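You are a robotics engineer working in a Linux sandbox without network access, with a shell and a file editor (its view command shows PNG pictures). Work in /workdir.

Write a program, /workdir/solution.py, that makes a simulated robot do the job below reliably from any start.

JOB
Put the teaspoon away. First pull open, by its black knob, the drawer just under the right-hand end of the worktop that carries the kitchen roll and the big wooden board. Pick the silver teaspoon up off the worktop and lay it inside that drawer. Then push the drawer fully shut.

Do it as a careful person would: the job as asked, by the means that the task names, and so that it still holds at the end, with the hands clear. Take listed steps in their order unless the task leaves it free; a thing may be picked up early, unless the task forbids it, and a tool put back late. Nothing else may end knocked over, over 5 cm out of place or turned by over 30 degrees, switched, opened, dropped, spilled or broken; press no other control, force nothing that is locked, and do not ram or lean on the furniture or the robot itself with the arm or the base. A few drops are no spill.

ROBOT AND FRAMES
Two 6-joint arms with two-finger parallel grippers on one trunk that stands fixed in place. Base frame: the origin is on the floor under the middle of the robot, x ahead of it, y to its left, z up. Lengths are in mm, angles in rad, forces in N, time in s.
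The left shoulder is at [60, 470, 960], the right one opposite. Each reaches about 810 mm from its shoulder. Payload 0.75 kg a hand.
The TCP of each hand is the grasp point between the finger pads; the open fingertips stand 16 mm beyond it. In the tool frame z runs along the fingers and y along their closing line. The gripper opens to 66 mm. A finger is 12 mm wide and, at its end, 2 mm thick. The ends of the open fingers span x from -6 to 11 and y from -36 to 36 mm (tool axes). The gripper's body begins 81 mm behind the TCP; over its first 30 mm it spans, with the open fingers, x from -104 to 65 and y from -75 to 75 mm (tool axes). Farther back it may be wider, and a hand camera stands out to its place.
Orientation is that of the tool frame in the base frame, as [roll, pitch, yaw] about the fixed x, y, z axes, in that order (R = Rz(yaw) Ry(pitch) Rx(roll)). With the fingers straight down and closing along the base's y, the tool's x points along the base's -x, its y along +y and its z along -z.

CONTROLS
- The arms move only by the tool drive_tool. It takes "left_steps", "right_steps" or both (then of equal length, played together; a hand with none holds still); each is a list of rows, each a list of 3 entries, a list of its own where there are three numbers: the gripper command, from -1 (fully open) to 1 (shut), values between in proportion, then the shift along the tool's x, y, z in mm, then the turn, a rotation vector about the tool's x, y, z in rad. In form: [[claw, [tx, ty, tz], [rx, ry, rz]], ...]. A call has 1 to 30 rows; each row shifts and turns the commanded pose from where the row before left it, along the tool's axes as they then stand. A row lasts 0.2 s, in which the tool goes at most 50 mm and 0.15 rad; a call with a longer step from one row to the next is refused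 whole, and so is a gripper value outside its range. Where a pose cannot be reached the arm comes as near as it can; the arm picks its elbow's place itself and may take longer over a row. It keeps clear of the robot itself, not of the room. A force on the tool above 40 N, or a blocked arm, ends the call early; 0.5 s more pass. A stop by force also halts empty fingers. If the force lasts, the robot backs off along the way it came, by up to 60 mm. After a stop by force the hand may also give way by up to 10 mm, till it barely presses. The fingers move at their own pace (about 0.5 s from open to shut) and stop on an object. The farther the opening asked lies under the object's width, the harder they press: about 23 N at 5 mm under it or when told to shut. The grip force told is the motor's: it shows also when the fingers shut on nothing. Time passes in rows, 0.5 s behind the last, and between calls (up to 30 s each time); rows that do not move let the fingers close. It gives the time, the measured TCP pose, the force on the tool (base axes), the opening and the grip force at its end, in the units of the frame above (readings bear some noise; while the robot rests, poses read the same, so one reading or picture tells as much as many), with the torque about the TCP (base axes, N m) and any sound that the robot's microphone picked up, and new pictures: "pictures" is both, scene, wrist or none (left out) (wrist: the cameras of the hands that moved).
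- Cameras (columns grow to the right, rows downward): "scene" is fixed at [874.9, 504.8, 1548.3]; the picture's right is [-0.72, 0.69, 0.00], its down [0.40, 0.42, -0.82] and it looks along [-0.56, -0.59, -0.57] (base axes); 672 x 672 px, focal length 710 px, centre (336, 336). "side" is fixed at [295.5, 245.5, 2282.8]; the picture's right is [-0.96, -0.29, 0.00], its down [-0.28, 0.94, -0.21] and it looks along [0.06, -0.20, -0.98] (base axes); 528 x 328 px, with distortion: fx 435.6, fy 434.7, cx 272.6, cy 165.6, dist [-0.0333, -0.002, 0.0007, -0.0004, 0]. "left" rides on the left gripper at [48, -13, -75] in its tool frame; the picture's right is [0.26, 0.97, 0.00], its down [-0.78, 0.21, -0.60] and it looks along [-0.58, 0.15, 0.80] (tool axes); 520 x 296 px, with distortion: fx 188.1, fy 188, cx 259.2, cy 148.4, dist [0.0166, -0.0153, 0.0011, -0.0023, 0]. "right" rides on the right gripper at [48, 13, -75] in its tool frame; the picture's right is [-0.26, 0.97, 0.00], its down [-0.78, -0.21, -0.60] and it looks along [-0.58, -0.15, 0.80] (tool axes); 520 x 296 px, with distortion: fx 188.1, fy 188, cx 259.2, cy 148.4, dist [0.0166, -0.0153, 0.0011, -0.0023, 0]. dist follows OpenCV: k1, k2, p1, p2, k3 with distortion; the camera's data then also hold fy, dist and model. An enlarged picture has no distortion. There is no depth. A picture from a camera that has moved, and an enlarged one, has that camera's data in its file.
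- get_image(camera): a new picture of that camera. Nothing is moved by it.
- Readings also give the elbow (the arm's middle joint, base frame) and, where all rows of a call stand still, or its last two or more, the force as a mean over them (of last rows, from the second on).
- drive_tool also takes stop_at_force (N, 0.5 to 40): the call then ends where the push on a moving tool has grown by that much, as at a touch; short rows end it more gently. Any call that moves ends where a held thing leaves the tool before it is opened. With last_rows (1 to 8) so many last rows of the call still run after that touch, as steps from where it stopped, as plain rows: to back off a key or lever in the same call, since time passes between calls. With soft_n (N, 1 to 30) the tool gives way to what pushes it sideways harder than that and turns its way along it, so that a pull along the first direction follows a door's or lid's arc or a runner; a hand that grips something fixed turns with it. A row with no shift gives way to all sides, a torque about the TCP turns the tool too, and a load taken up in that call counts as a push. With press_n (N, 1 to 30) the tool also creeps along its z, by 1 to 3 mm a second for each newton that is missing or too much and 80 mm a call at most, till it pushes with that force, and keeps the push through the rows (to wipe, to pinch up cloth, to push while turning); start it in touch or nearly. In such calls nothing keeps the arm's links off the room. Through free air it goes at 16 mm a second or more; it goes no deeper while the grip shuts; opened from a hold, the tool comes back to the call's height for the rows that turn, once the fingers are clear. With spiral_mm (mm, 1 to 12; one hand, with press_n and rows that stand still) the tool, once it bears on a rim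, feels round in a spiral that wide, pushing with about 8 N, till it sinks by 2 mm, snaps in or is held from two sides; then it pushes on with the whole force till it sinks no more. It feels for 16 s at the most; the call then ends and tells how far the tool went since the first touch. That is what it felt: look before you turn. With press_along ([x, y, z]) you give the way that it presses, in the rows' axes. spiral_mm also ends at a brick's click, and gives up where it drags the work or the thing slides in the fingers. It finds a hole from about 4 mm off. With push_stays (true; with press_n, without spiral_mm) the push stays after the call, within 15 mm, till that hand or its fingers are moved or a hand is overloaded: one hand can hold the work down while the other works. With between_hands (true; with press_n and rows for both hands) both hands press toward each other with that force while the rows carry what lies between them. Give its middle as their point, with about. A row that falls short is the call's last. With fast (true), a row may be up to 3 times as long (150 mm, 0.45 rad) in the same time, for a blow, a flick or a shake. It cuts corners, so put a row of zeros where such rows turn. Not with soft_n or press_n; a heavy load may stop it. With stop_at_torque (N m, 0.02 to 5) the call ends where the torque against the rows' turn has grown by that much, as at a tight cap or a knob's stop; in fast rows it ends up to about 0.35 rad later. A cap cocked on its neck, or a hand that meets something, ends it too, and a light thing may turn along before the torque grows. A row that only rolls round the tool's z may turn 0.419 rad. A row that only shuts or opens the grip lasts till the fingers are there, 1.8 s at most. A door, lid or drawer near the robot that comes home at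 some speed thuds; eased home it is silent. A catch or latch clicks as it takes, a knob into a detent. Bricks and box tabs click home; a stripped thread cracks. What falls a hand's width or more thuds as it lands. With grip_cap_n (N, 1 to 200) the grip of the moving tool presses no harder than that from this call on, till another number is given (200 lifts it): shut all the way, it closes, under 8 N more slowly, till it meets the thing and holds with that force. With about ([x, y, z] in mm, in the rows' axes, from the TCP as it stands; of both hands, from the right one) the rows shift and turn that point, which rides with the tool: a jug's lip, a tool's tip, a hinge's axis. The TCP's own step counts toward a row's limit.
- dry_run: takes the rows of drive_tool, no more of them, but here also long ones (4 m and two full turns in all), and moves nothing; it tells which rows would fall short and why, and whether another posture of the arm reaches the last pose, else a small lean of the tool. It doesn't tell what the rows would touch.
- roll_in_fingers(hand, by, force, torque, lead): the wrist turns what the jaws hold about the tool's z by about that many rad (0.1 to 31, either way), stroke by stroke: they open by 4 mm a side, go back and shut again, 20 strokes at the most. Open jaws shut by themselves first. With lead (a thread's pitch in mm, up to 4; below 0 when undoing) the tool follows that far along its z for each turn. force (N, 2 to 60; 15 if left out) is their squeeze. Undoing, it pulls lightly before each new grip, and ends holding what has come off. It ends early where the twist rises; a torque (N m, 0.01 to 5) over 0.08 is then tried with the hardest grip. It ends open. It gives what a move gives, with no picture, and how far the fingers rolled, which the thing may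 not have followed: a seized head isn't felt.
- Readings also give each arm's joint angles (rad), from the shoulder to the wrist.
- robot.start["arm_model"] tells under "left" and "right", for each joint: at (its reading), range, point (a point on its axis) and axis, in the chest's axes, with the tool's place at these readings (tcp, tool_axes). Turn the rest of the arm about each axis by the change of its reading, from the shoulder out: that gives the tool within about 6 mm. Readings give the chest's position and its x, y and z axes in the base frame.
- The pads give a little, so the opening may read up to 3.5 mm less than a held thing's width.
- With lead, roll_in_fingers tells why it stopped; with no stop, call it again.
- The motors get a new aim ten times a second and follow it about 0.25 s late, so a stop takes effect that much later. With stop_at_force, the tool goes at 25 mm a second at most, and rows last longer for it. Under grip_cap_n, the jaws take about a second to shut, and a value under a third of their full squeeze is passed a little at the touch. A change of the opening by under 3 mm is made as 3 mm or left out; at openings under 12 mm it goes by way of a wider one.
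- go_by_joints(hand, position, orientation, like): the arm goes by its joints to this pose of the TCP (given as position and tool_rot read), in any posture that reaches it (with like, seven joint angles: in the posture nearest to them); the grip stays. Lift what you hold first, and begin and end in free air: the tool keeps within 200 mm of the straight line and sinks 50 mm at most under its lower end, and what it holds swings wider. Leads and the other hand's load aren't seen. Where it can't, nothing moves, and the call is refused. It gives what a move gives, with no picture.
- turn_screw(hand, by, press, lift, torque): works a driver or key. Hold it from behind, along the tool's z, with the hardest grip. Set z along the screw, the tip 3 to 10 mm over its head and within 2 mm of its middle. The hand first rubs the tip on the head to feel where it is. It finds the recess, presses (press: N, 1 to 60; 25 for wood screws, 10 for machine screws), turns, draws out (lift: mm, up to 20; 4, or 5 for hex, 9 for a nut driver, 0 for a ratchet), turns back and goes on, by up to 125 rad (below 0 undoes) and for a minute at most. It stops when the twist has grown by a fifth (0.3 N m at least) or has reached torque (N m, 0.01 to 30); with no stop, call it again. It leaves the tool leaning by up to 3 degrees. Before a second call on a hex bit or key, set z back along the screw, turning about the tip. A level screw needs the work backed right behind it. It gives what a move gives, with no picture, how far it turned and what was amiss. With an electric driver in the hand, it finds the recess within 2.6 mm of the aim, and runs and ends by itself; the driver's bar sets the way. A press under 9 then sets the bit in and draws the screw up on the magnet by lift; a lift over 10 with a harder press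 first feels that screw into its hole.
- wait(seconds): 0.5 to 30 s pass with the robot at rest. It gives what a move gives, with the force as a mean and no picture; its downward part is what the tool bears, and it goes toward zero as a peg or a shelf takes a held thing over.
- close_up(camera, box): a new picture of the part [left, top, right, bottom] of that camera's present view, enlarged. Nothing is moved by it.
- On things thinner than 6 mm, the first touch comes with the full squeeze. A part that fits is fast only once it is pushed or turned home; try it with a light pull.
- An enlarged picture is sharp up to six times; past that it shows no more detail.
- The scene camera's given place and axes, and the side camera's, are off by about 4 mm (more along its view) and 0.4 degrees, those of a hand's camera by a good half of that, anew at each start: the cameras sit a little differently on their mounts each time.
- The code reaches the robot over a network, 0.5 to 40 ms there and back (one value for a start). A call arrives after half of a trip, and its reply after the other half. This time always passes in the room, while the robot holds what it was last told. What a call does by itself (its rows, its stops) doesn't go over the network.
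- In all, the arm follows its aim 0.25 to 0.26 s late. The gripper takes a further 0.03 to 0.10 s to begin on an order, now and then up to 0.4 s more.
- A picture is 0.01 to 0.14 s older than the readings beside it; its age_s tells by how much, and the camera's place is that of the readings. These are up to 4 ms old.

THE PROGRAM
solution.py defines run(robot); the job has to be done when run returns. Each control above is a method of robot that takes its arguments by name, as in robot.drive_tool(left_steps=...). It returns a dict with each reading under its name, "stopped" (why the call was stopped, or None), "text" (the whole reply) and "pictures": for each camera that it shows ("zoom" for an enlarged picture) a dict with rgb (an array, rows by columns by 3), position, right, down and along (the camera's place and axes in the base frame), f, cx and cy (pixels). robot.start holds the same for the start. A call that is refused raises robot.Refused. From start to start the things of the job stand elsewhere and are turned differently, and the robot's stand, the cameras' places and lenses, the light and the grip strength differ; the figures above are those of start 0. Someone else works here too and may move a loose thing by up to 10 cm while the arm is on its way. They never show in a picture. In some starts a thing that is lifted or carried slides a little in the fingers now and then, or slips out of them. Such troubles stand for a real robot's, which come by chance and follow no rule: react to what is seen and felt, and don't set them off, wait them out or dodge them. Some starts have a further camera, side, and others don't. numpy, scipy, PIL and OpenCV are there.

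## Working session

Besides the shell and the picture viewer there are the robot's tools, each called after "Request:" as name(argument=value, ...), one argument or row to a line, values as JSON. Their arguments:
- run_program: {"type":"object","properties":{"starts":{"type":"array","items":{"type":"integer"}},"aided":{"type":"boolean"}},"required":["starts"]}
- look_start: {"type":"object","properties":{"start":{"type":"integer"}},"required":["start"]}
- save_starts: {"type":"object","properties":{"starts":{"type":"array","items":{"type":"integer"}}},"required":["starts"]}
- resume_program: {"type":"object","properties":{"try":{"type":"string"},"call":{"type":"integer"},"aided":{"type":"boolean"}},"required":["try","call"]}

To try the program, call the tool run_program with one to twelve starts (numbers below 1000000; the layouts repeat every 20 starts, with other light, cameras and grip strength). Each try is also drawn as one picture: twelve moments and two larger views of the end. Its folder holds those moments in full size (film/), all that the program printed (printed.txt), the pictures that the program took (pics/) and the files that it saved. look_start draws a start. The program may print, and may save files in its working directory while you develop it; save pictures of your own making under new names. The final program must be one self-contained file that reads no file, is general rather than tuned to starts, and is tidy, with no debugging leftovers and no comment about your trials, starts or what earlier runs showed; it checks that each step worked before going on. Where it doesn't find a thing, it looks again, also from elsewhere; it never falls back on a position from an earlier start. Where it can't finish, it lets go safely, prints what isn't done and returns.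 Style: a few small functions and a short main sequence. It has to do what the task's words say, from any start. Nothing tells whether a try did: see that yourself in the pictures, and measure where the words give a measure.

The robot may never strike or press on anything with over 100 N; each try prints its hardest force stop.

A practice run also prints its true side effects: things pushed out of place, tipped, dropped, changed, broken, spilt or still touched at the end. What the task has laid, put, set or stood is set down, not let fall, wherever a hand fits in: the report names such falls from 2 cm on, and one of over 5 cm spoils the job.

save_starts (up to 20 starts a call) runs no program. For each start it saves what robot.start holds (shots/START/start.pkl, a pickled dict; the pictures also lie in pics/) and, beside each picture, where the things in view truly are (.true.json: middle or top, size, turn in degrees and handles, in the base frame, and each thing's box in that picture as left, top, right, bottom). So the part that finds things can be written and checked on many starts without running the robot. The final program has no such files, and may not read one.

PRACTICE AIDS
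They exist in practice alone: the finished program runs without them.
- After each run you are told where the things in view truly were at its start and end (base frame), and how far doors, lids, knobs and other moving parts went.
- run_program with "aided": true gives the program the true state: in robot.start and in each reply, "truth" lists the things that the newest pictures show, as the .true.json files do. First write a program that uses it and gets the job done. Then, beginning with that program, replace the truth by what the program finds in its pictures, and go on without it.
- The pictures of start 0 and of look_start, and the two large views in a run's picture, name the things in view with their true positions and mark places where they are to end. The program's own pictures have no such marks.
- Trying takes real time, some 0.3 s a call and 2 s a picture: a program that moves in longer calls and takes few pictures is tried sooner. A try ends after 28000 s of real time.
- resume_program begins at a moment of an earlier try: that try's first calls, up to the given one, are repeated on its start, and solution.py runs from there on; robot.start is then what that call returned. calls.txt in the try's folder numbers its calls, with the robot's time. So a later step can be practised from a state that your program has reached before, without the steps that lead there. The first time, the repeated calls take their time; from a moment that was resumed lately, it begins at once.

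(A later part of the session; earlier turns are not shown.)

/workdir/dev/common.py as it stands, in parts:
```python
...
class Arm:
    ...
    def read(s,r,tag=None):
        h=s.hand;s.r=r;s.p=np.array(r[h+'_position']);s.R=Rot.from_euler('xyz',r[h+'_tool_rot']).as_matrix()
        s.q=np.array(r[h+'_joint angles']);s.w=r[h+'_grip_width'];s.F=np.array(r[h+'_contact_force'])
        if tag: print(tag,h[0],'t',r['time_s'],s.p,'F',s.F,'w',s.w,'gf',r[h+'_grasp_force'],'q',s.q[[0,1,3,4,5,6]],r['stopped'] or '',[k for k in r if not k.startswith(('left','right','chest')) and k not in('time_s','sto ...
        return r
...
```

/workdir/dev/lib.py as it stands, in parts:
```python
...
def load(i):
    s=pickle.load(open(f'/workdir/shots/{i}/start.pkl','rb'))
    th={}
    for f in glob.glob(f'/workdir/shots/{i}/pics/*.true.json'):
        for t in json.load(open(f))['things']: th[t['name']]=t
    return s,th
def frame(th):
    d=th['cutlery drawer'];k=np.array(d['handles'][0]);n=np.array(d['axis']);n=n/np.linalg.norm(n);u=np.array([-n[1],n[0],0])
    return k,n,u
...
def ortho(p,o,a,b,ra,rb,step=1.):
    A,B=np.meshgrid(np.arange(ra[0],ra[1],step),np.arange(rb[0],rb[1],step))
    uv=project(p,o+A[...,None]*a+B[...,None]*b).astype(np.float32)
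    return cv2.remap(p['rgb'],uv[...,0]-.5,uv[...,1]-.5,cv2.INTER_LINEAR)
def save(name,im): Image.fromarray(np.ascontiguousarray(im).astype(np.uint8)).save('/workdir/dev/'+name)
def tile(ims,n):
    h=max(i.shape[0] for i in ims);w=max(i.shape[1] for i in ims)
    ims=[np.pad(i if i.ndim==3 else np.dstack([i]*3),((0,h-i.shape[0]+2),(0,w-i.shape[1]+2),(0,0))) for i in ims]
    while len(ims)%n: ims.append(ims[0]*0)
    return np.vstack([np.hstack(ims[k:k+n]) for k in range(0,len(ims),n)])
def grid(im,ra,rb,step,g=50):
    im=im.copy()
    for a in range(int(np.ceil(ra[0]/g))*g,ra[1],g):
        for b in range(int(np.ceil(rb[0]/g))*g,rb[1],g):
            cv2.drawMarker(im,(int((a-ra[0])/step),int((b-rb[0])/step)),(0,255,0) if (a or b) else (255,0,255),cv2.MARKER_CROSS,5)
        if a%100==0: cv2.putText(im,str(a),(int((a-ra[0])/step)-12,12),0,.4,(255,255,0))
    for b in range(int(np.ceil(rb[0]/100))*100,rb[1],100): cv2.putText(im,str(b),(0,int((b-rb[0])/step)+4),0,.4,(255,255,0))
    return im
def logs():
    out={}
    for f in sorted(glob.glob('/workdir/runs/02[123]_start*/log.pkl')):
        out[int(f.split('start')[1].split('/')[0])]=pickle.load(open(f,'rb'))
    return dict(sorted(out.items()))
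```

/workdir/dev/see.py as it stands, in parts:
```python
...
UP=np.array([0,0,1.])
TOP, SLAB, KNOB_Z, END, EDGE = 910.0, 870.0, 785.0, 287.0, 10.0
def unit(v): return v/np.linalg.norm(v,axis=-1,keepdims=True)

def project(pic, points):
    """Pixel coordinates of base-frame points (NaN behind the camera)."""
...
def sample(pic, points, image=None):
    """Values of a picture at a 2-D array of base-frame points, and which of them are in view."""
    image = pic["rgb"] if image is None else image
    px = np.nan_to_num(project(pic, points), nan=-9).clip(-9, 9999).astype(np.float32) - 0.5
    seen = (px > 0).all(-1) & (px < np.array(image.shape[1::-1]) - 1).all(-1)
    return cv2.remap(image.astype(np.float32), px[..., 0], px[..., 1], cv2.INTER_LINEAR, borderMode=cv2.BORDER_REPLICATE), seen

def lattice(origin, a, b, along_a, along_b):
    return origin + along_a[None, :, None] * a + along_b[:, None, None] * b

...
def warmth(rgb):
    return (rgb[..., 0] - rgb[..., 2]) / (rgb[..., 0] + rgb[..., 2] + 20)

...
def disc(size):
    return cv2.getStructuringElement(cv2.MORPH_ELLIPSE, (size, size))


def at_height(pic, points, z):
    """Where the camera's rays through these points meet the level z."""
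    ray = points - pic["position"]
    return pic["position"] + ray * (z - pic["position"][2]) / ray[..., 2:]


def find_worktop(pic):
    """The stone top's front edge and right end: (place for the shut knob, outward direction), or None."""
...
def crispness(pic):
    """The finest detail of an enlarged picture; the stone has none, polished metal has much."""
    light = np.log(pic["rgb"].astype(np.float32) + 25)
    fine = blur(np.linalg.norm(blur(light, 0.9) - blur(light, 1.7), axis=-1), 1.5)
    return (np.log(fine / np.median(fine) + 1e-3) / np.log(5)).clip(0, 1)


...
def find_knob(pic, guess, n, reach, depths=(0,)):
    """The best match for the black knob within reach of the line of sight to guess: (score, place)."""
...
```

View /workdir/dev/a.png

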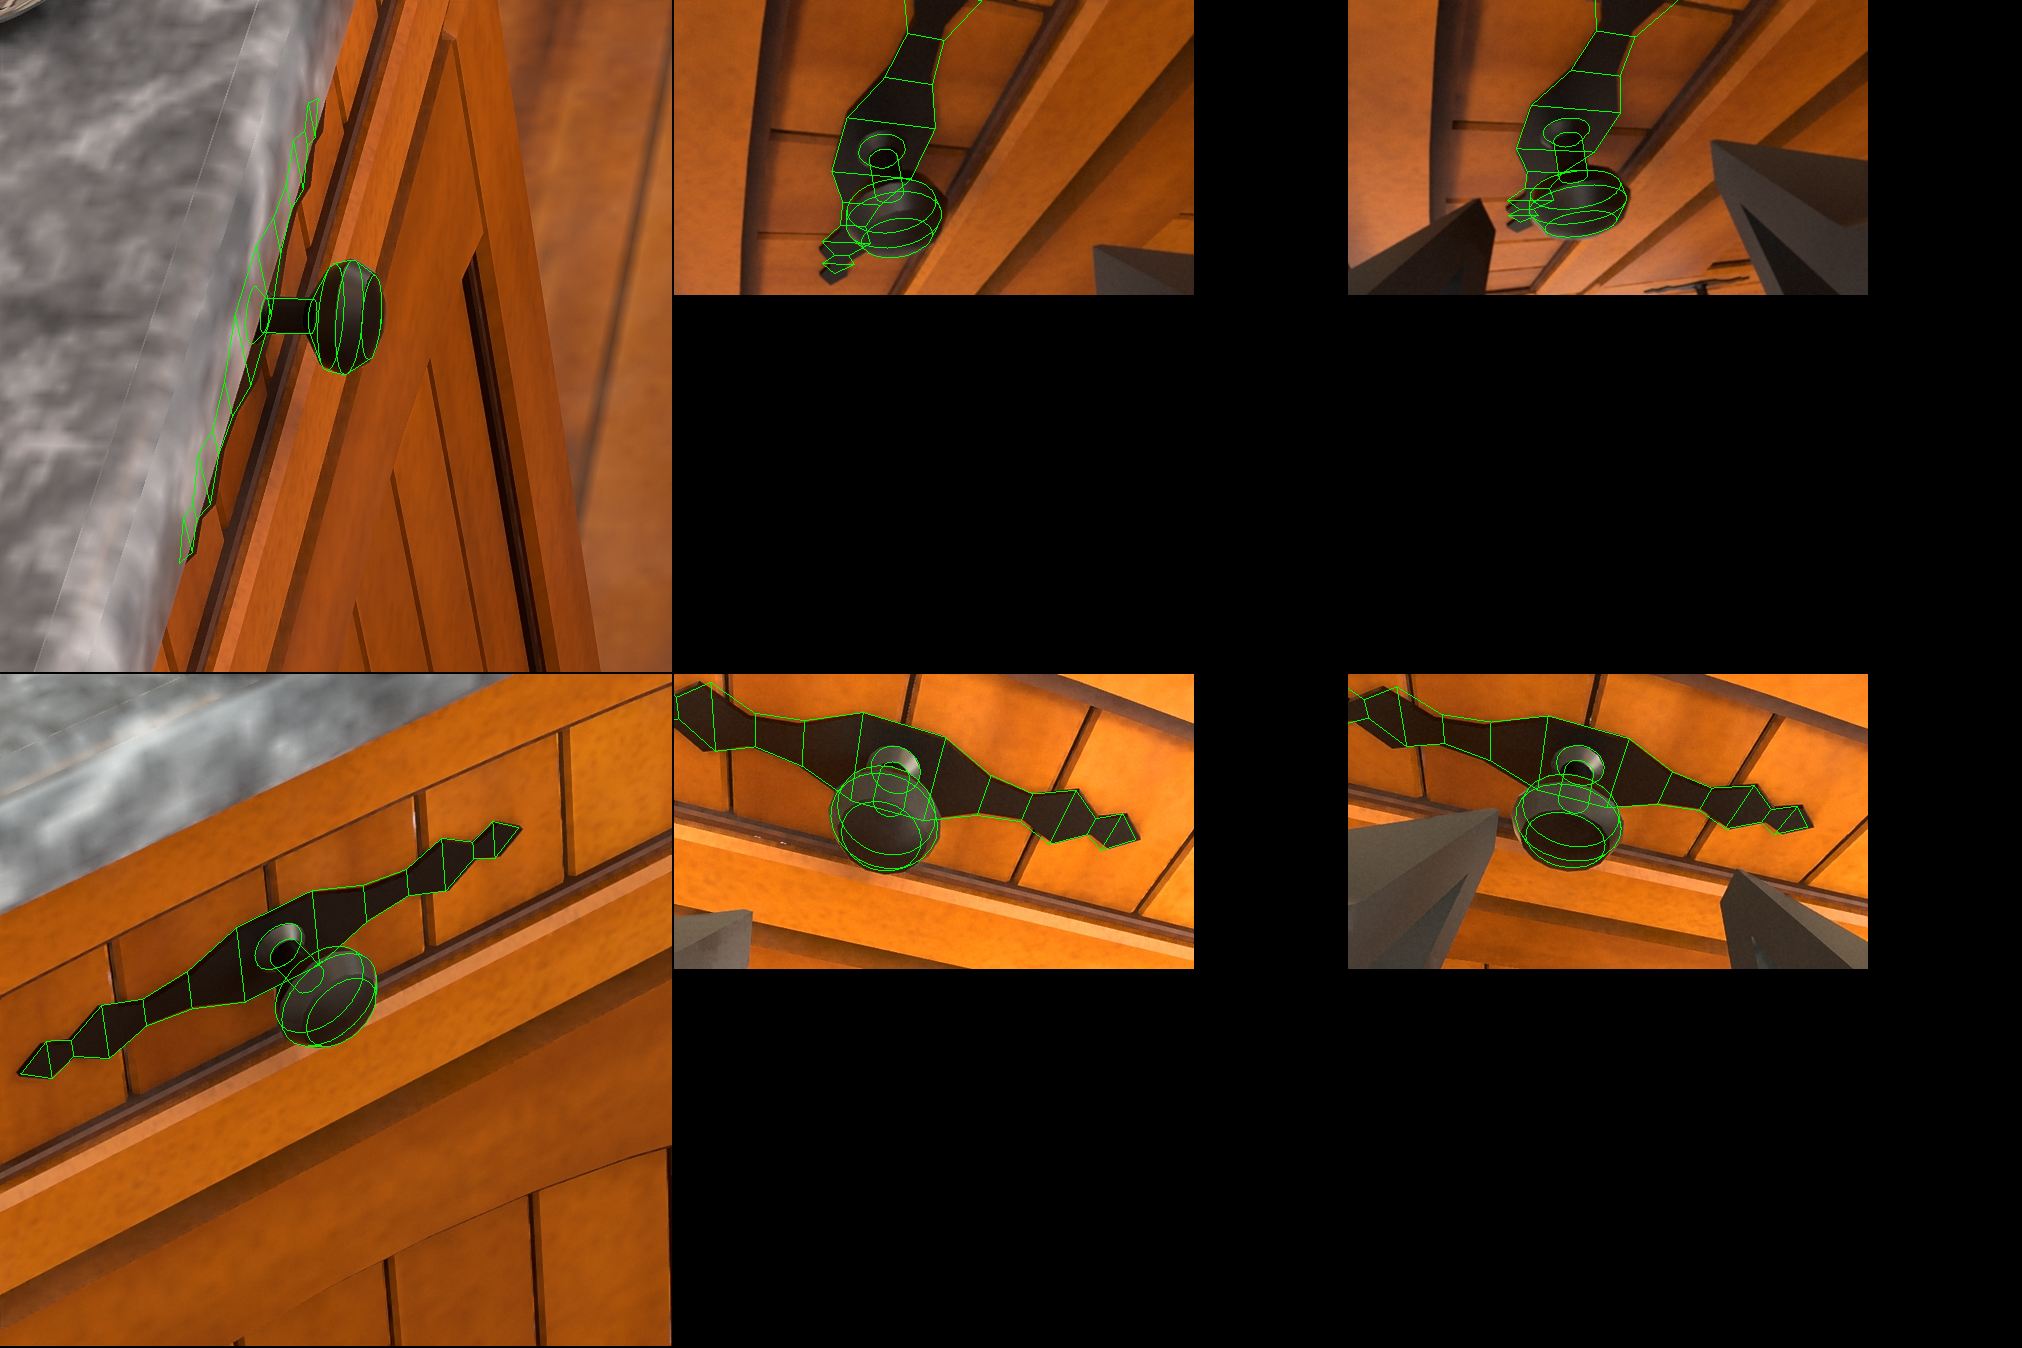

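```bash
cd /workdir/dev; cat > t16.py <<'E'
from lib import *
import see,time
for f in sorted(glob.glob('/workdir/runs/02[0]_start*/log.pkl')+glob.glob('/workdir/runs/01[89]_start*/log.pkl')):
    i=int(f.split('start')[1].split('/')[0]);L=pickle.load(open(f,'rb'))
    s,th=load(i%20);k,n,u=frame(th);B=np.array([u,n,see.UP]).T
    e=L[0];p=e['pic']
    sc,x=see.find_knob(p,k,n,25,np.arange(-20,21,5));sc,x=see.find_knob(p,x,n,8,np.arange(-8,9,2))
    print(i,'%.2f'%sc,((x-k)@B).round(1),'tool',((x-e['p'])@e['R']).round(1))
ims=[]
for i,L in logs().items():
    s,th=load(i);k,n,u=frame(th);B=np.array([u,n,see.UP]).T
    p=L[0]['pic'];k0,n0=see.find_worktop(p)
    sc,x=see.find_knob(p,k0,n0,35);x=see.at_height(p,x,785)
    print(i,'%.2f'%sc,((x-k)@B).round(1)[:2],((k0-x)@B).round(1)[:2],end=' | ')
    if i<20: ims.append(grid(ortho(p,k+125*see.UP,u,n,(-200,450),(-520,60),2),(-200,450),(-520,60),2,100))
save('a.png',tile(ims,5))
E
python3 t16.py
```

```text
0 0.42 [-21.    6.7   3.3] tool [-4.1 -3.7 12.8]
40 0.39 [-11.6  10.8   3.7] tool [ 0.4 -0.3  3.5]
40 0.38 [-11.5  11.3   3. ] tool [ 0.4 -0.1  3.6]
100 0.42 [-13.8   7.1   4.7] tool [ 0.9 -2.2  8.1]
101 0.41 [-7.5 -0.4 -0.5] tool [ 0.4 -2.3  5.7]
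111 0.43 [-10.6   4.2  -0.7] tool [-0.1 -1.2  7.4]
120 0.44 [-19.    7.6  -0.7] tool [-4.1  0.6 11.5]
140 0.42 [-12.3   8.4   5.8] tool [ 1.1 -2.5  6.6]
41 0.36 [-0.  -1.3  2.3] tool [ 6.9 -1.6  1.9]
51 0.47 [-11.4   4.5   1.8] tool [ 0.1 -3.8  6.9]
61 0.40 [-2.3 -2.3 -0.1] tool [ 5.5 -0.4  4. ]
71 0.44 [-11.4   5.2   0.5] tool [-0.7 -2.8  6.8]
80 0.36 [-16.3   9.    3.1] tool [-2.3 -1.6  8.3]
81 0.38 [-5.3 -1.6 -2.7] tool [2.1 0.9 6. ]
91 0.46 [-11.9   6.4   1.3] tool [-1.9 -3.5  6.2]
0 0.39 [ 6.7 -0.2] [ 2.8 -1.7] | 1 0.34 [  6.5 -12.1] [4.6 0.2] | 2 0.32 [ -8.8 -18.3] [-1.4 -0.3] | 3 0.17 [14.3 25.7] [-28.6 -23.4] | 4 0.23 [-10.1  29.1] [  7.3 -29.4] | 5 0.35 [15.  -1.8] [-0.6  0.3] | 6 0.29 [ 0.6 -9.3] [ 3.2 -2.2] | 7 0.31 [10.3 -3.3] [6.5 0.7] | 8 0.33 [7.8 7.8] [0.3 0.5] | 9 0.28 [-1.4 -1.2] [ 1.1 -1.6] | 10 0.39 [-4.4  6.8] [-1.4 -1.2] | 11 0.38 [ 3.9 -9.3] [ 2.5 -2.3] | 12 0.34 [ -1.6 -10.7] [ 6.9 -2.8] | 13 0.37 [ 8.1 -9.8] [ 3.7 -3.5] | 14 0.30 [  4.2 -12. ] [2.5 0.2] | 15 0.34 [-11.6  -9.1] [-2.8 -0.3] | 16 0.32 [0.6 1.7] [-1.5 -2. ] | 17 0.27 [-4.6 -4.6] [-3.4 -0.4] | 18 0.32 [2.8 3.5] [ 0.2 -3.5] | 19 0.35 [-0.3 -8.9] [ 4.5 -2.5] | 20 0.31 [1.8 2.3] [ 3.3 -4. ] | 21 0.32 [-11.8   4.8] [-5.6 -1.3] | 26 0.31 [ 0.1 -8.1] [ 4.5 -2.5] | 27 0.33 [-2.3 -6.3] [-1.8 -0.7] | 29 0.28 [  7.9 -10.6] [ 2.1 -2.8] | 
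```

View /workdir/dev/a.png

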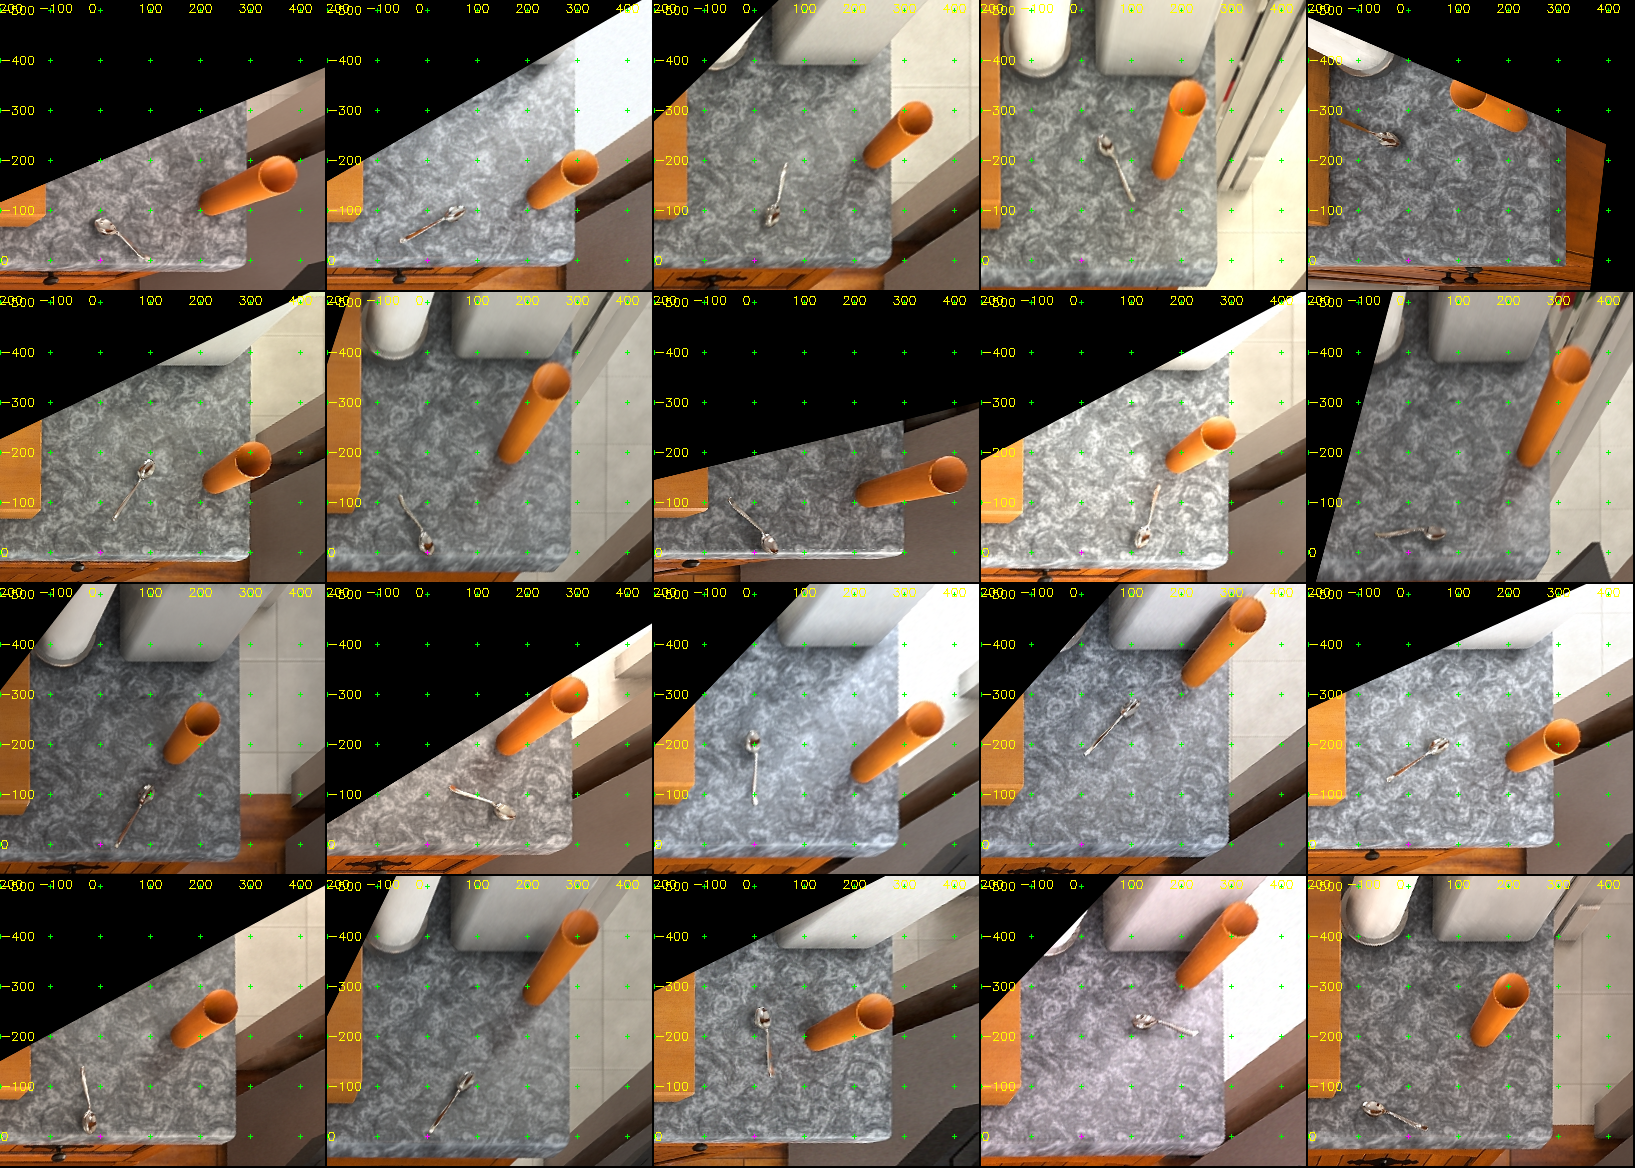

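```bash
cd /workdir/dev; cat > t17.py <<'E'
from lib import *
import see,time
ims=[]
LL=logs()
for i in (3,4):
    s,th=load(i);k,n,u=frame(th);p=LL[i][0]['pic'];im=p['rgb'].copy()
    cv2.circle(im,tuple(project(p,k).astype(int)),20,(0,255,0),1);ims.append(im)
save('a.png',tile(ims,2))
E
python3 t17.py
```

```text
(no output)
```

View /workdir/dev/a.png

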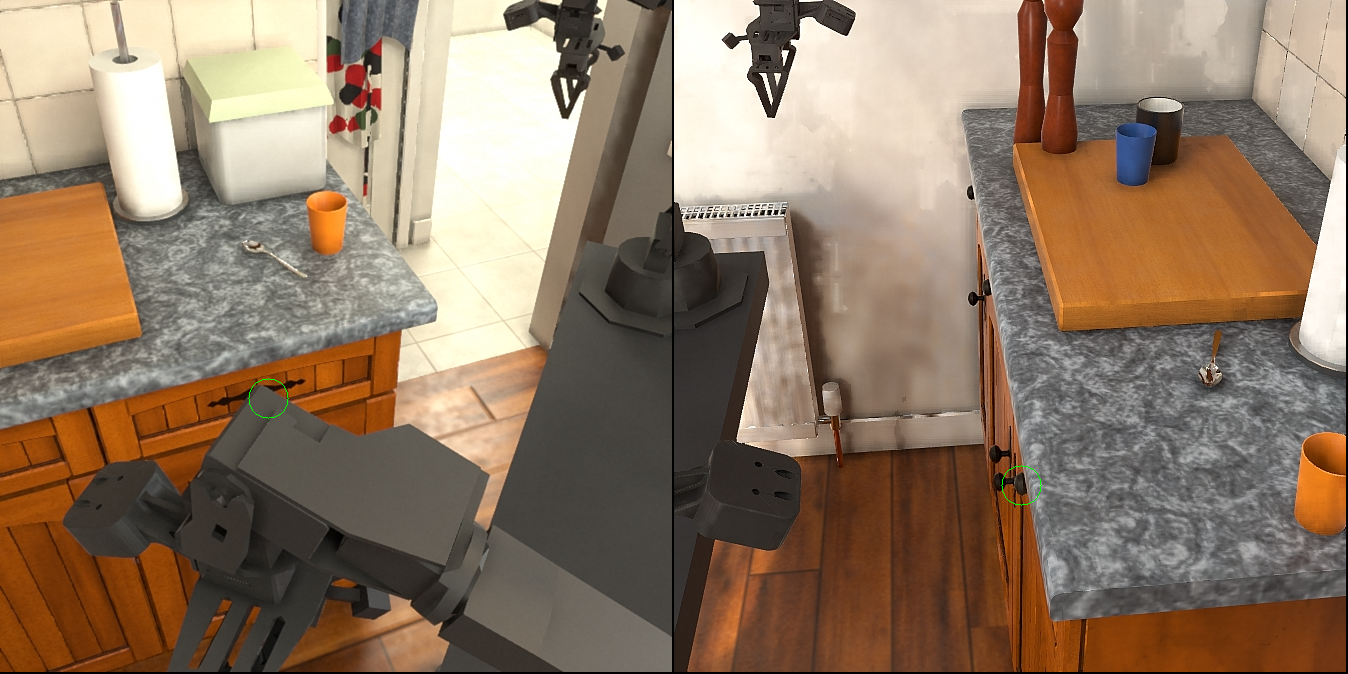

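```bash
cd /workdir; cat dev/e4.py | head -40; head -c 2500 runs/008_start5/printed.txt; echo; head -c 1500 runs/005_start8/printed.txt; cat runs/005_start8/calls.txt | head -8 | cut -c1-300
```

```text
def run(robot):
    try: main(robot)
    finally: pickle.dump(LOG,open('log.pkl','wb'))
def main(robot):
    d=thing(robot.start,'cutlery drawer');k=np.array(d['handles'][0]);n=unit(np.array(d['axis']));u=np.cross(UP,n)
    hand,yaw,pit,sg,bend,S=('right',-35,20,1,1,170) if k[0]>570 else ('left',0,22,1,1,250)
    yaw,pit=np.radians([yaw,pit])
    other=Arm(robot,'left' if hand=='right' else 'right');a=Arm(robot,hand)
    other.go([280,-470*SIDE[other.hand],1150],DOWN)
    z=np.cos(pit)*(-n*np.cos(yaw)+u*np.sin(yaw))-UP*np.sin(pit)
    y=sg*unit(np.cross(n,z));R=np.stack([np.cross(y,z),y,z],-1)
    pre=k-z*80+n*15
    st=pre+UP*380
    a.move(a.p+UP*100,tag=None)
    a.go(st,R,ik(hand,st,R,bend)[0])
    a.move(pre,R,tag=None);a.move(pre,R,tag=None)
    a.move(k-z*40,R,width=56,tag=None)
    a.move(k-z*5,R,step=10,tag=None);a.move(k-z*5,R,tag=None)
    r=a.move(a.p,width=0,tag=None)
    B=np.array([u,n,UP]).T
    def rep(t,r): print(t,'t',r['time_s'],'d',thing(r,'cutlery drawer')['now'],((a.p-k)@B).round(),(a.F@B).round(),a.w,r[hand+'_grasp_force'],a.q[[0,1,3,4,5]],r['stopped'] or '',r.get('heard',''),{x:r[x] for x in r if not x.startswith(('left','right','chest','stop')) and x not in('time_s','text','truth','pictures')})
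    if hand=='left':
        out=[]
        for i in range(14):
            r=a.move(a.p+n*1.5,step=10,tag=None);out.append('%.1f@%.0f%s'%(thing(r,'cutlery drawer')['now'],-a.F@n,'!' if r['stopped'] else ''))
            if thing(r,'cutlery drawer')['now']>8:break
        print(' '.join(out),'gf',r[hand+'_grasp_force'],'w',a.w);return
    rep('grip',r)
    for rows,fast in(([45,45,0,0],False),([-20,0,120,0,0],True)):
        r=a.read(robot.drive_tool(right_steps=[[1,(a.R.T@n*d).tolist(),[0,0,0]] for d in rows],fast=fast));rep('tug',r)
        if thing(r,'cutlery drawer')['now']>20:return
        if not r['stopped']: r=a.move(a.p-n*sum(rows),tag=None);rep('back',r)
0.0@20 0.0@21 0.0@21 0.0@22 0.0@24 0.0@23 0.0@24 0.0@25 0.0@24 0.0@23 0.0@22 0.0@24 0.0@23 0.0@22 gf 19.6 w 0.0

go r t 1.6 [ 286.  -469.7 1146.1] F [11.7  0.9  7.9] w 66.0 gf 0.1 q [ 0.   -0.39  1.67  0.    1.88  0.  ]  
go l t 6.7 [ 492.9  -21.9 1189.4] F [ 2.4 -2.2  8.1] w 66.0 gf 0.0 q [ 0.87  0.42  0.95 -0.14  0.6  -2.99]  
grip l t 16.4 [560.3 -75.6 786.8] F [-1.7  4.3  2. ] w 28.0 gf 29.7 q [ 0.85  1.18  0.94 -2.77  0.18 -0.33]  ['stops so far']
0 d 0.0 [-8.  3.  2.] [ -3. -23.  -0.] 28.0 30.1 [ 0.85  1.18  0.95 -2.79  0.19]  
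1 d 1.9 [-8.  5.  2.] [ -2. -39.  -5.] 28.0 29.5 [ 0.85  1.17  0.97 -2.81  0.21]  
2 d 5.1 [-8.  8.  2.] [ -3. -40.  -6.] 28.0 30.2 [ 0.85  1.16  1.   -2.83  0.22]  
3 d 8.4 [-8. 12.  2.] [ -3. -37.  -4.] 28.0 30.2 [ 0.85  1.15  1.02 -2.85  0.24]  
4 d 12.8 [-8. 16.  2.] [ -2. -33.  -3.] 28.0 30.0 [ 0.85  1.13  1.06 -2.86  0.25]  
5 d 15.3 [-8. 18.  2.] [ -2. -31.  -2.] 28.0 29.8 [ 0.85  1.12  1.07 -2.87  0.26]  
6 d 18.5 [-8. 21.  2.] [ -1. -27.  -1.] 28.0 30.0 [ 0.85  1.11  1.1  -2.88  0.27]  
7 d 22.0 [-8. 25.  2.] [ -1. -26.  -0.] 28.0 30.0 [ 0.85  1.1   1.12 -2.9   0.29]  
8 d 25.4 [-8. 28.  2.] [ -1. -26.  -1.] 28.0 30.0 [ 0.85  1.09  1.15 -2.9   0.3 ]  
9 d 27.5 [-8. 31.  2.] [ -0. -25.   0.] 28.0 30.1 [ 0.85  1.09  1.16 -2.91  0.31]  
10 d 30.7 [-8. 34.  2.] [ -2. -25.   0.] 28.0 29.3 [ 0.85  1.07  1.18 -2.92  0.32]  
1 1.6 s go_by_joints
2 3.0 s drive_tool
3 6.7 s go_by_joints
4 10.5 s drive_tool
5 11.2 s drive_tool
6 12.3 s drive_tool
7 14.3 s drive_tool
8 15.0 s drive_tool
```

```bash
cd /workdir/dev; cat > t18.py <<'E'
from lib import *
ims=[]
for f,i in [('004_start0',0),('004_start6',6)]:
    L=pickle.load(open(f'/workdir/runs/{f}/log.pkl','rb'))
    ims+=[e['pic']['rgb'] for e in L if e['tag']=='open' and e['cam'] in('scene',)]
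save('a.png',tile([cv2.resize(i,None,fx=.75,fy=.75,interpolation=cv2.INTER_AREA) for i in ims],4))
E
python3 t18.py
```

```text
(no output)
```

View /workdir/dev/a.png

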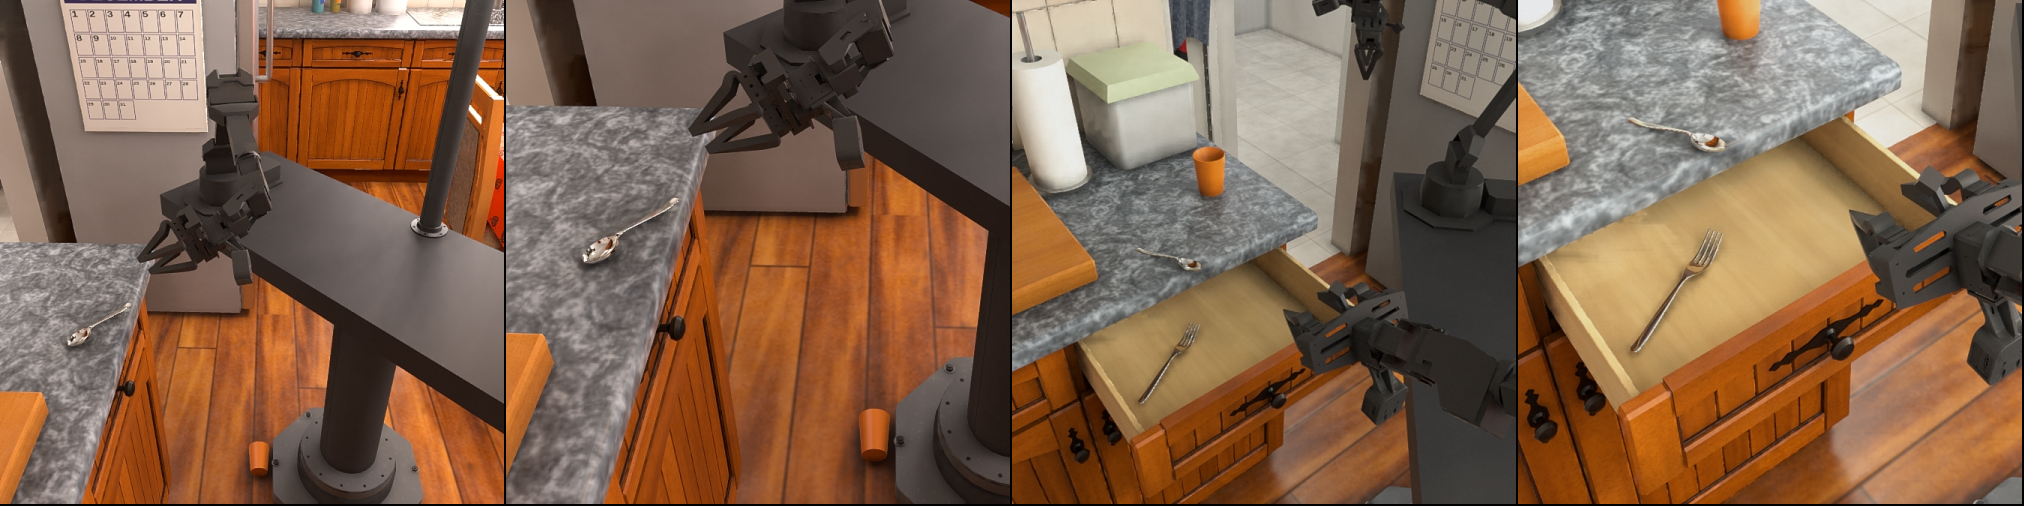

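```bash
cd /workdir/dev; cat >> see.py <<'E'


def find_beaker(pic, room):
    """Where the orange beaker stands on the worktop (room coordinates), or None."""
    across, out = np.arange(-100, END, 3.0), np.arange(-400, 0, 3.0)
    orange = True
    for height in (0, 25, 50):
        rgb, seen = sample(pic, lattice(room.place(0, 0, TOP + height), room.u, room.n, across, out))
        orange &= np.where(seen, warmth(rgb) > 0.3, height > 0)
    depth = cv2.distanceTransform(np.pad(np.uint8(orange), 1), cv2.DIST_L2, 5)[1:-1, 1:-1]
    if depth.max() < 4:
        return None
    rows, cols = np.nonzero(depth > 0.8 * depth.max())
    return np.array([np.median(across[cols]), np.median(out[rows])])
E
cat > plan.py <<'E'
import numpy as np
from scipy.spatial.transform import Rotation
from see import *
SIDE = {"left": -1, "right": 1}
UPPER, FORE, HAND, CRANK = 305.9, 300.0, 200.0, 0.1974
LOW = np.array([-3.05, -1.81, 0.2, -3.05, 0.15, -3.05])
HIGH = np.array([3.05, 1.22, 3.1, 3.05, 2.19, 3.05])
TABLE = [((-240, -600, 0), (170, 600, 833))]
FLOOR = 736.0


def dot(a, b):
    return (a * b).sum(-1)


def shoulder(hand):
    return np.array([60, -470 * SIDE[hand], 960.0])


def frame(y, z):
    return np.stack([np.cross(y, z), y, z], -1)


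def joints(hand, p, R):
    """Joint angles for tool poses, with the wrist's place and the forearm's direction."""
    y, z = R[..., 1], R[..., 2]
    wrist = p - HAND * z - shoulder(hand)
    span = np.linalg.norm(wrist, axis=-1)
    waist = np.arctan2(wrist[..., 1], wrist[..., 0])
    upper = np.arccos(wrist[..., 2] / span) - np.arccos(np.clip((UPPER**2 + span**2 - FORE**2) / (2 * UPPER * span), -1, 1))
    elbow = np.arccos(np.clip((span**2 - UPPER**2 - FORE**2) / (2 * UPPER * FORE), -1, 1))
    outward = np.stack([np.cos(waist), np.sin(waist), 0 * waist], -1)
    side = np.cross(UP, outward)
    forearm = np.sin(upper + elbow)[..., None] * outward + np.cos(upper + elbow)[..., None] * UP
    below = np.cross(side, forearm)
    twist = np.arctan2(dot(z, side), dot(z, below))
    hinge = np.cos(twist)[..., None] * side - np.sin(twist)[..., None] * below
    roll = np.arctan2(dot(y, np.cross(z, hinge)), dot(y, hinge))
    bend = np.arccos(np.clip(dot(z, forearm), -1, 1))
    sign = SIDE[hand]
    return np.stack([sign * waist, upper - CRANK, elbow + CRANK, sign * twist, bend, sign * roll], -1), wrist, forearm


def box_points(low, high, counts):
    return np.stack(np.meshgrid(*map(np.linspace, low, high, counts)), -1).reshape(-1, 3)


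GRIPPER = np.vstack([box_points((-22, -45, -50), (27, 45, -50), (2, 3, 1)),
                     box_points((-25, -75, -100), (28, 75, -72), (2, 5, 2)),
                     box_points((-104, -23, -160), (-55, 23, -100), (2, 2, 2)),
                     box_points((64, -22, -88), (64, 22, -66), (1, 2, 2)),
                     box_points((-24, -24, -220), (24, 24, -130), (2, 2, 3))])


def distance_to(boxes, points):
    """Least distance from a set of points to any of the boxes (negative inside one)."""
    least = np.inf
    for low, high in boxes:
        excess = np.maximum(low - points, points - high)
        least = np.minimum(least, (np.linalg.norm(excess.clip(0), axis=-1) + excess.max(-1).clip(None, 0)).min(-1))
    return least


class Room:
    """The cabinet's frame: u to the right along its front, n out of it, the shut knob at u = n = 0."""

    def __init__(self, knob, n):
        self.n, self.u = n, np.cross(UP, n)
        self.origin, self.axes = knob * (1, 1, 0), np.c_[self.u, n, UP]
        self.opening, self.beaker = 0.0, None

    def place(self, u, n, z):
        return self.origin + self.axes @ (u, n, z)

    def local(self, points):
        return (points - self.origin) @ self.axes

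    def boxes(self, opening):
        """Slab, cabinet, board, the things along the wall, the drawer's walls and the beaker."""
        boxes = [((-1500, -600, SLAB), (END, EDGE, TOP)), ((-1500, -600, 0), (260, -15, SLAB)),
                 ((-1500, -600, TOP), (-140, -60, 952)), ((-140, -600, TOP), (260, -370, 1260)),
                 ((-245, opening - 32, 710), (245, opening - 10, 860)),
                 ((-245, 0, 710), (-232, opening, 855)), ((232, 0, 710), (245, opening, 855))]
        if self.beaker is not None:
            boxes.append(((*(self.beaker - 32), TOP), (*(self.beaker + 32), 995)))
        return boxes

    def slack(self, hand, p, R, opening):
        """How far poses are from a collision and from the arm's limits, in mm or the like."""
        q, wrist, forearm = joints(hand, p, R)
        limits = np.minimum(400 * np.minimum(q - LOW, HIGH - q).min(-1), 1.5 * (604 - np.linalg.norm(wrist, axis=-1)))
        gripper = p[..., None, :] + GRIPPER @ np.swapaxes(R, -1, -2)
        bone = (shoulder(hand) + wrist)[..., None, :] - forearm[..., None, :] * np.linspace(30, FORE, 7)[:, None]
        gaps = [np.minimum(distance_to(self.boxes(opening), self.local(points)), distance_to(TABLE, points)) - radius
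                for points, radius in ((gripper, 0), (bone, 25))]
        return np.minimum(limits, np.minimum(*gaps))
E
cat > t19.py <<'E'
from lib import *
from plan import *
import time
LL=logs();BK={}
for i,L in LL.items():
    s,th=load(i);k,n,u=frame_=__import__('lib').frame(th)
    k0,n0=find_worktop(L[0]['pic']);room=Room(k0,n0);b=find_beaker(L[0]['pic'],room);BK[i]=b;print(i,b,end=' | ')
pickle.dump(BK,open('beakers.pkl','wb'));print()
Y,P=np.meshgrid(np.arange(-46,47,3),np.arange(0,47,3));Y,P=Y.ravel(),P.ravel()
for i in [0,2,3,4,5,7,9,12,14,18]:
    s,th=load(i);k,n,u=__import__('lib').frame(th);room=Room(k,n)
    yaw,pit=np.radians([Y+.01,P+.01])[...,None]
    z=np.cos(pit)*(np.sin(yaw)*u-np.cos(yaw)*n)-np.sin(pit)*UP;R=frame(unit(np.cross(n,z)),z)
    for h in('right','left'):
      for uc in ((130,) if h=='right' else (0,)):
        S=np.arange(0,281,40)
        sl=np.array([room.slack(h,room.place(uc,sv-24,785)-16*z,R,0) for sv in S])
        out=[]
        for j in range(len(S)):
            m=sl[:j+1].min(0) if h=='right' else sl[j:].min(0);b=m.argmax();out.append('%d:%3.0f y%3d p%2d'%(S[j],m[b],Y[b],P[b]))
        print(i,h[0],uc,*out,sep=' |')
E
python3 t19.py
```

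```text
0 [ 242. -127.] | 1 [ 236. -136.] | 2 [ 257. -193.] | 3 [ 194. -232.] | 4 [ 197. -289.] | 5 [ 236. -160.] | 6 [ 188. -235.] | 7 [ 237.5 -121. ] | 8 [ 194. -211.] | 9 [ 257. -214.] | 10 [ 173. -211.] | 11 [ 191. -220.] | 12 [ 245. -163.] | 13 [ 245. -361.] | 14 [ 245. -175.] | 15 [ 203. -208.] | 16 [ 242. -328.] | 17 [ 168.5 -205. ] | 18 [ 245. -352.] | 19 [ 158. -214.] | 20 [ 236. -139.] | 21 [ 248. -151.] | 26 [ 185. -235.] | 27 [ 233. -124.] | 29 [ 254. -202.] | 
0 |r |130 |0: 44 y-13 p 0 |40: 42 y-13 p 0 |80: 41 y-16 p 0 |120: 37 y-16 p 3 |160: 30 y -7 p12 |200: 20 y -1 p21 |240: 14 y -4 p24 |280: -5 y-13 p24
0 |l |0 |0:-82 y  2 p42 |40:-25 y -1 p24 |80: 43 y -7 p24 |120: 90 y 23 p33 |160:120 y 32 p42 |200:141 y 44 p42 |240:143 y 44 p45 |280:143 y 44 p45
2 |r |130 |0: 51 y -1 p 0 |40: 51 y -1 p 0 |80: 51 y -1 p 0 |120: 51 y -1 p 0 |160: 51 y -1 p 0 |200: 51 y -1 p 0 |240: 39 y 17 p 0 |280: 29 y 26 p 0
2 |l |0 |0:-344 y 11 p 9 |40:-285 y 11 p 9 |80:-228 y 11 p 9 |120:-170 y 11 p12 |160:-122 y 14 p21 |200:-92 y 14 p36 |240:-76 y -1 p45 |280: 10 y 11 p21
3 |r |130 |0: 32 y-19 p 6 |40: 29 y-19 p 9 |80: 25 y-22 p 9 |120: 12 y-19 p18 |160:  6 y-34 p21 |200: -1 y-31 p24 |240:-13 y-43 p45 |280:-18 y-31 p45
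3 |l |0 |0: 32 y  5 p12 |40: 50 y 26 p12 |80: 72 y 35 p15 |120: 97 y 44 p18 |160:107 y 44 p45 |200:107 y 44 p45 |240:107 y 44 p45 |280:107 y 44 p45
4 |r |130 |0: 44 y-13 p 0 |40: 44 y-13 p 0 |80: 44 y-13 p 0 |120: 44 y-13 p 0 |160: 23 y-25 p 3 |200:  5 y -1 p21 |240:-14 y-34 p36 |280:-23 y-46 p45
4 |l |0 |0:-24 y 38 p45 |40:-24 y 38 p45 |80:-24 y 38 p45 |120:-23 y 41 p45 |160:-22 y 44 p45 |200:-21 y-46 p45 |240:-21 y-46 p45 |280:-21 y-46 p45
5 |r |130 |0: 41 y-16 p 0 |40: 40 y-16 p 0 |80: 35 y-13 p 6 |120: 28 y -7 p12 |160: 16 y -1 p21 |200: 13 y -7 p24 |240:-10 y-10 p21 |280:-16 y -4 p42
5 |l |0 |0: -2 y -1 p21 |40: 46 y 17 p24 |80: 69 y 32 p24 |120: 92 y 41 p27 |160:107 y 44 p45 |200:107 y 44 p45 |240:107 y 44 p45 |280:107 y 44 p45
7 |r |130 |0: 51 y -1 p 0 |40: 51 y -1 p 0 |80: 51 y -1 p 0 |120: 50 y -4 p 0 |160: 49 y -4 p 0 |200: 44 y -1 p 3 |240: 36 y  5 p 9 |280: 19 y  2 p21
7 |l |0 |0:-177 y  5 p12 |40:-126 y  2 p21 |80:-97 y  5 p36 |120:-76 y -4 p45 |160:  7 y 11 p21 |200: 63 y  2 p21 |240:107 y 17 p24 |280:139 y 35 p36
9 |r |130 |0: 35 y-19 p 3 |40: 34 y-16 p 6 |80: 33 y-19 p 6 |120: 29 y-19 p 9 |160: 27 y-22 p 9 |200: 18 y-19 p15 |240:  7 y-16 p24 |280:  5 y-28 p21
9 |l |0 |0:-81 y  5 p42 |40:-21 y -4 p21 |80: 45 y  5 p21 |120: 93 y 11 p24 |160:129 y 26 p39 |200:155 y 35 p42 |240:178 y 44 p45 |280:178 y 44 p45
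12 |r |130 |0: 50 y -4 p 0 |40: 46 y -1 p 3 |80: 37 y  2 p 6 |120: 23 y  5 p18 |160:  9 y -4 p21 |200:-11 y 17 p36 |240:-15 y 38 p45 |280:-21 y 23 p45
12 |l |0 |0:-12 y  2 p27 |40: 30 y 29 p27 |80: 54 y 41 p27 |120: 72 y 44 p45 |160: 72 y 44 p45 |200: 72 y 44 p45 |240: 72 y 44 p45 |280: 72 y 44 p45
14 |r |130 |0: 50 y -4 p 0 |40: 50 y -4 p 0 |80: 46 y -1 p 3 |120: 41 y  2 p 6 |160: 27 y  5 p15 |200: 13 y -7 p24 |240: -7 y 23 p30 |280:-13 y  8 p39
14 |l |0 |0:-87 y -7 p39 |40:-35 y 11 p21 |80: 38 y 17 p24 |120: 76 y 29 p39 |160:101 y 41 p42 |200:107 y 44 p45 |240:107 y 44 p45 |280:107 y 44 p45
18 |r |130 |0: 51 y -1 p 0 |40: 51 y -1 p 0 |80: 51 y -1 p 0 |120: 43 y 11 p 0 |160: 29 y 20 p 9 |200: 21 y 29 p12 |240:  9 y 35 p18 |280: -2 y 38 p24
18 |l |0 |0:-122 y  8 p21 |40:-93 y 11 p36 |80:-76 y 26 p45 |120: 12 y  8 p21 |160: 62 y 29 p33 |200: 95 y 38 p39 |240:107 y 44 p45 |280:107 y 44 p45
```

```bash
cd /workdir/dev; python3 - <<'E'
s=open('see.py').read()
i=s.index('def find_beaker')
s=s[:i]+'''def find_beaker(pic, room):
    """Where the orange beaker stands on the worktop (room coordinates), or None."""
    grid = lattice(room.place(0, 0, TOP), room.u, room.n, np.arange(-100, END, 3.0), np.arange(-400, 0, 3.0))
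    rgb, seen = sample(pic, grid)
    inside = grid[cv2.erode(np.uint8((warmth(rgb) > 0.3) & seen), disc(13), borderValue=0) > 0]
    if not len(inside):
        return None
    distance = np.linalg.norm(inside - pic["position"], axis=-1)
    return room.local(inside[distance < distance.min() + 10].mean(0))[:2]
'''
open('see.py','w').write(s)
E
cat > t20.py <<'E'
from lib import *
from plan import *
import lib
LL=logs();BK={};ims=[]
for i,L in LL.items():
    k0,n0=find_worktop(L[0]['pic']);room=Room(k0,n0);b=find_beaker(L[0]['pic'],room);BK[i]=b;print(i,b.round(),end=' | ')
pickle.dump(BK,open('beakers.pkl','wb'));print()
for i in (12,13,15,18,19,21):
    for e in LL[i]:
        if e['tag'] in('over130',): ims.append(e['pic']['rgb'])
        if e['tag'] in('overz130',): ims+= [e['pic']['rgb'],crispness(e['pic'])*255];print(e['pic']['f'])
save('a.png',tile(ims,3))
E
python3 t20.py
```

```text
0 [ 213. -112.] | 1 [ 215. -117.] | 2 [ 254. -190.] | 3 [ 181. -188.] | 4 [ 217. -280.] | 5 [ 216. -142.] | 6 [ 162. -190.] | 7 [ 211. -113.] | 8 [ 184. -195.] | 9 [ 245. -190.] | 10 [ 157. -191.] | 11 [ 155. -190.] | 12 [ 214. -134.] | 13 [ 214. -326.] | 14 [ 215. -158.] | 15 [ 182. -193.] | 16 [ 215. -288.] | 17 [ 135. -191.] | 18 [ 215. -319.] | 19 [ 146. -193.] | 20 [ 213. -111.] | 21 [ 217. -111.] | 26 [ 162. -192.] | 27 [ 216. -107.] | 29 [ 244. -190.] | 
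343.1
332.7
347.5
343.1
332.7
339.1
```

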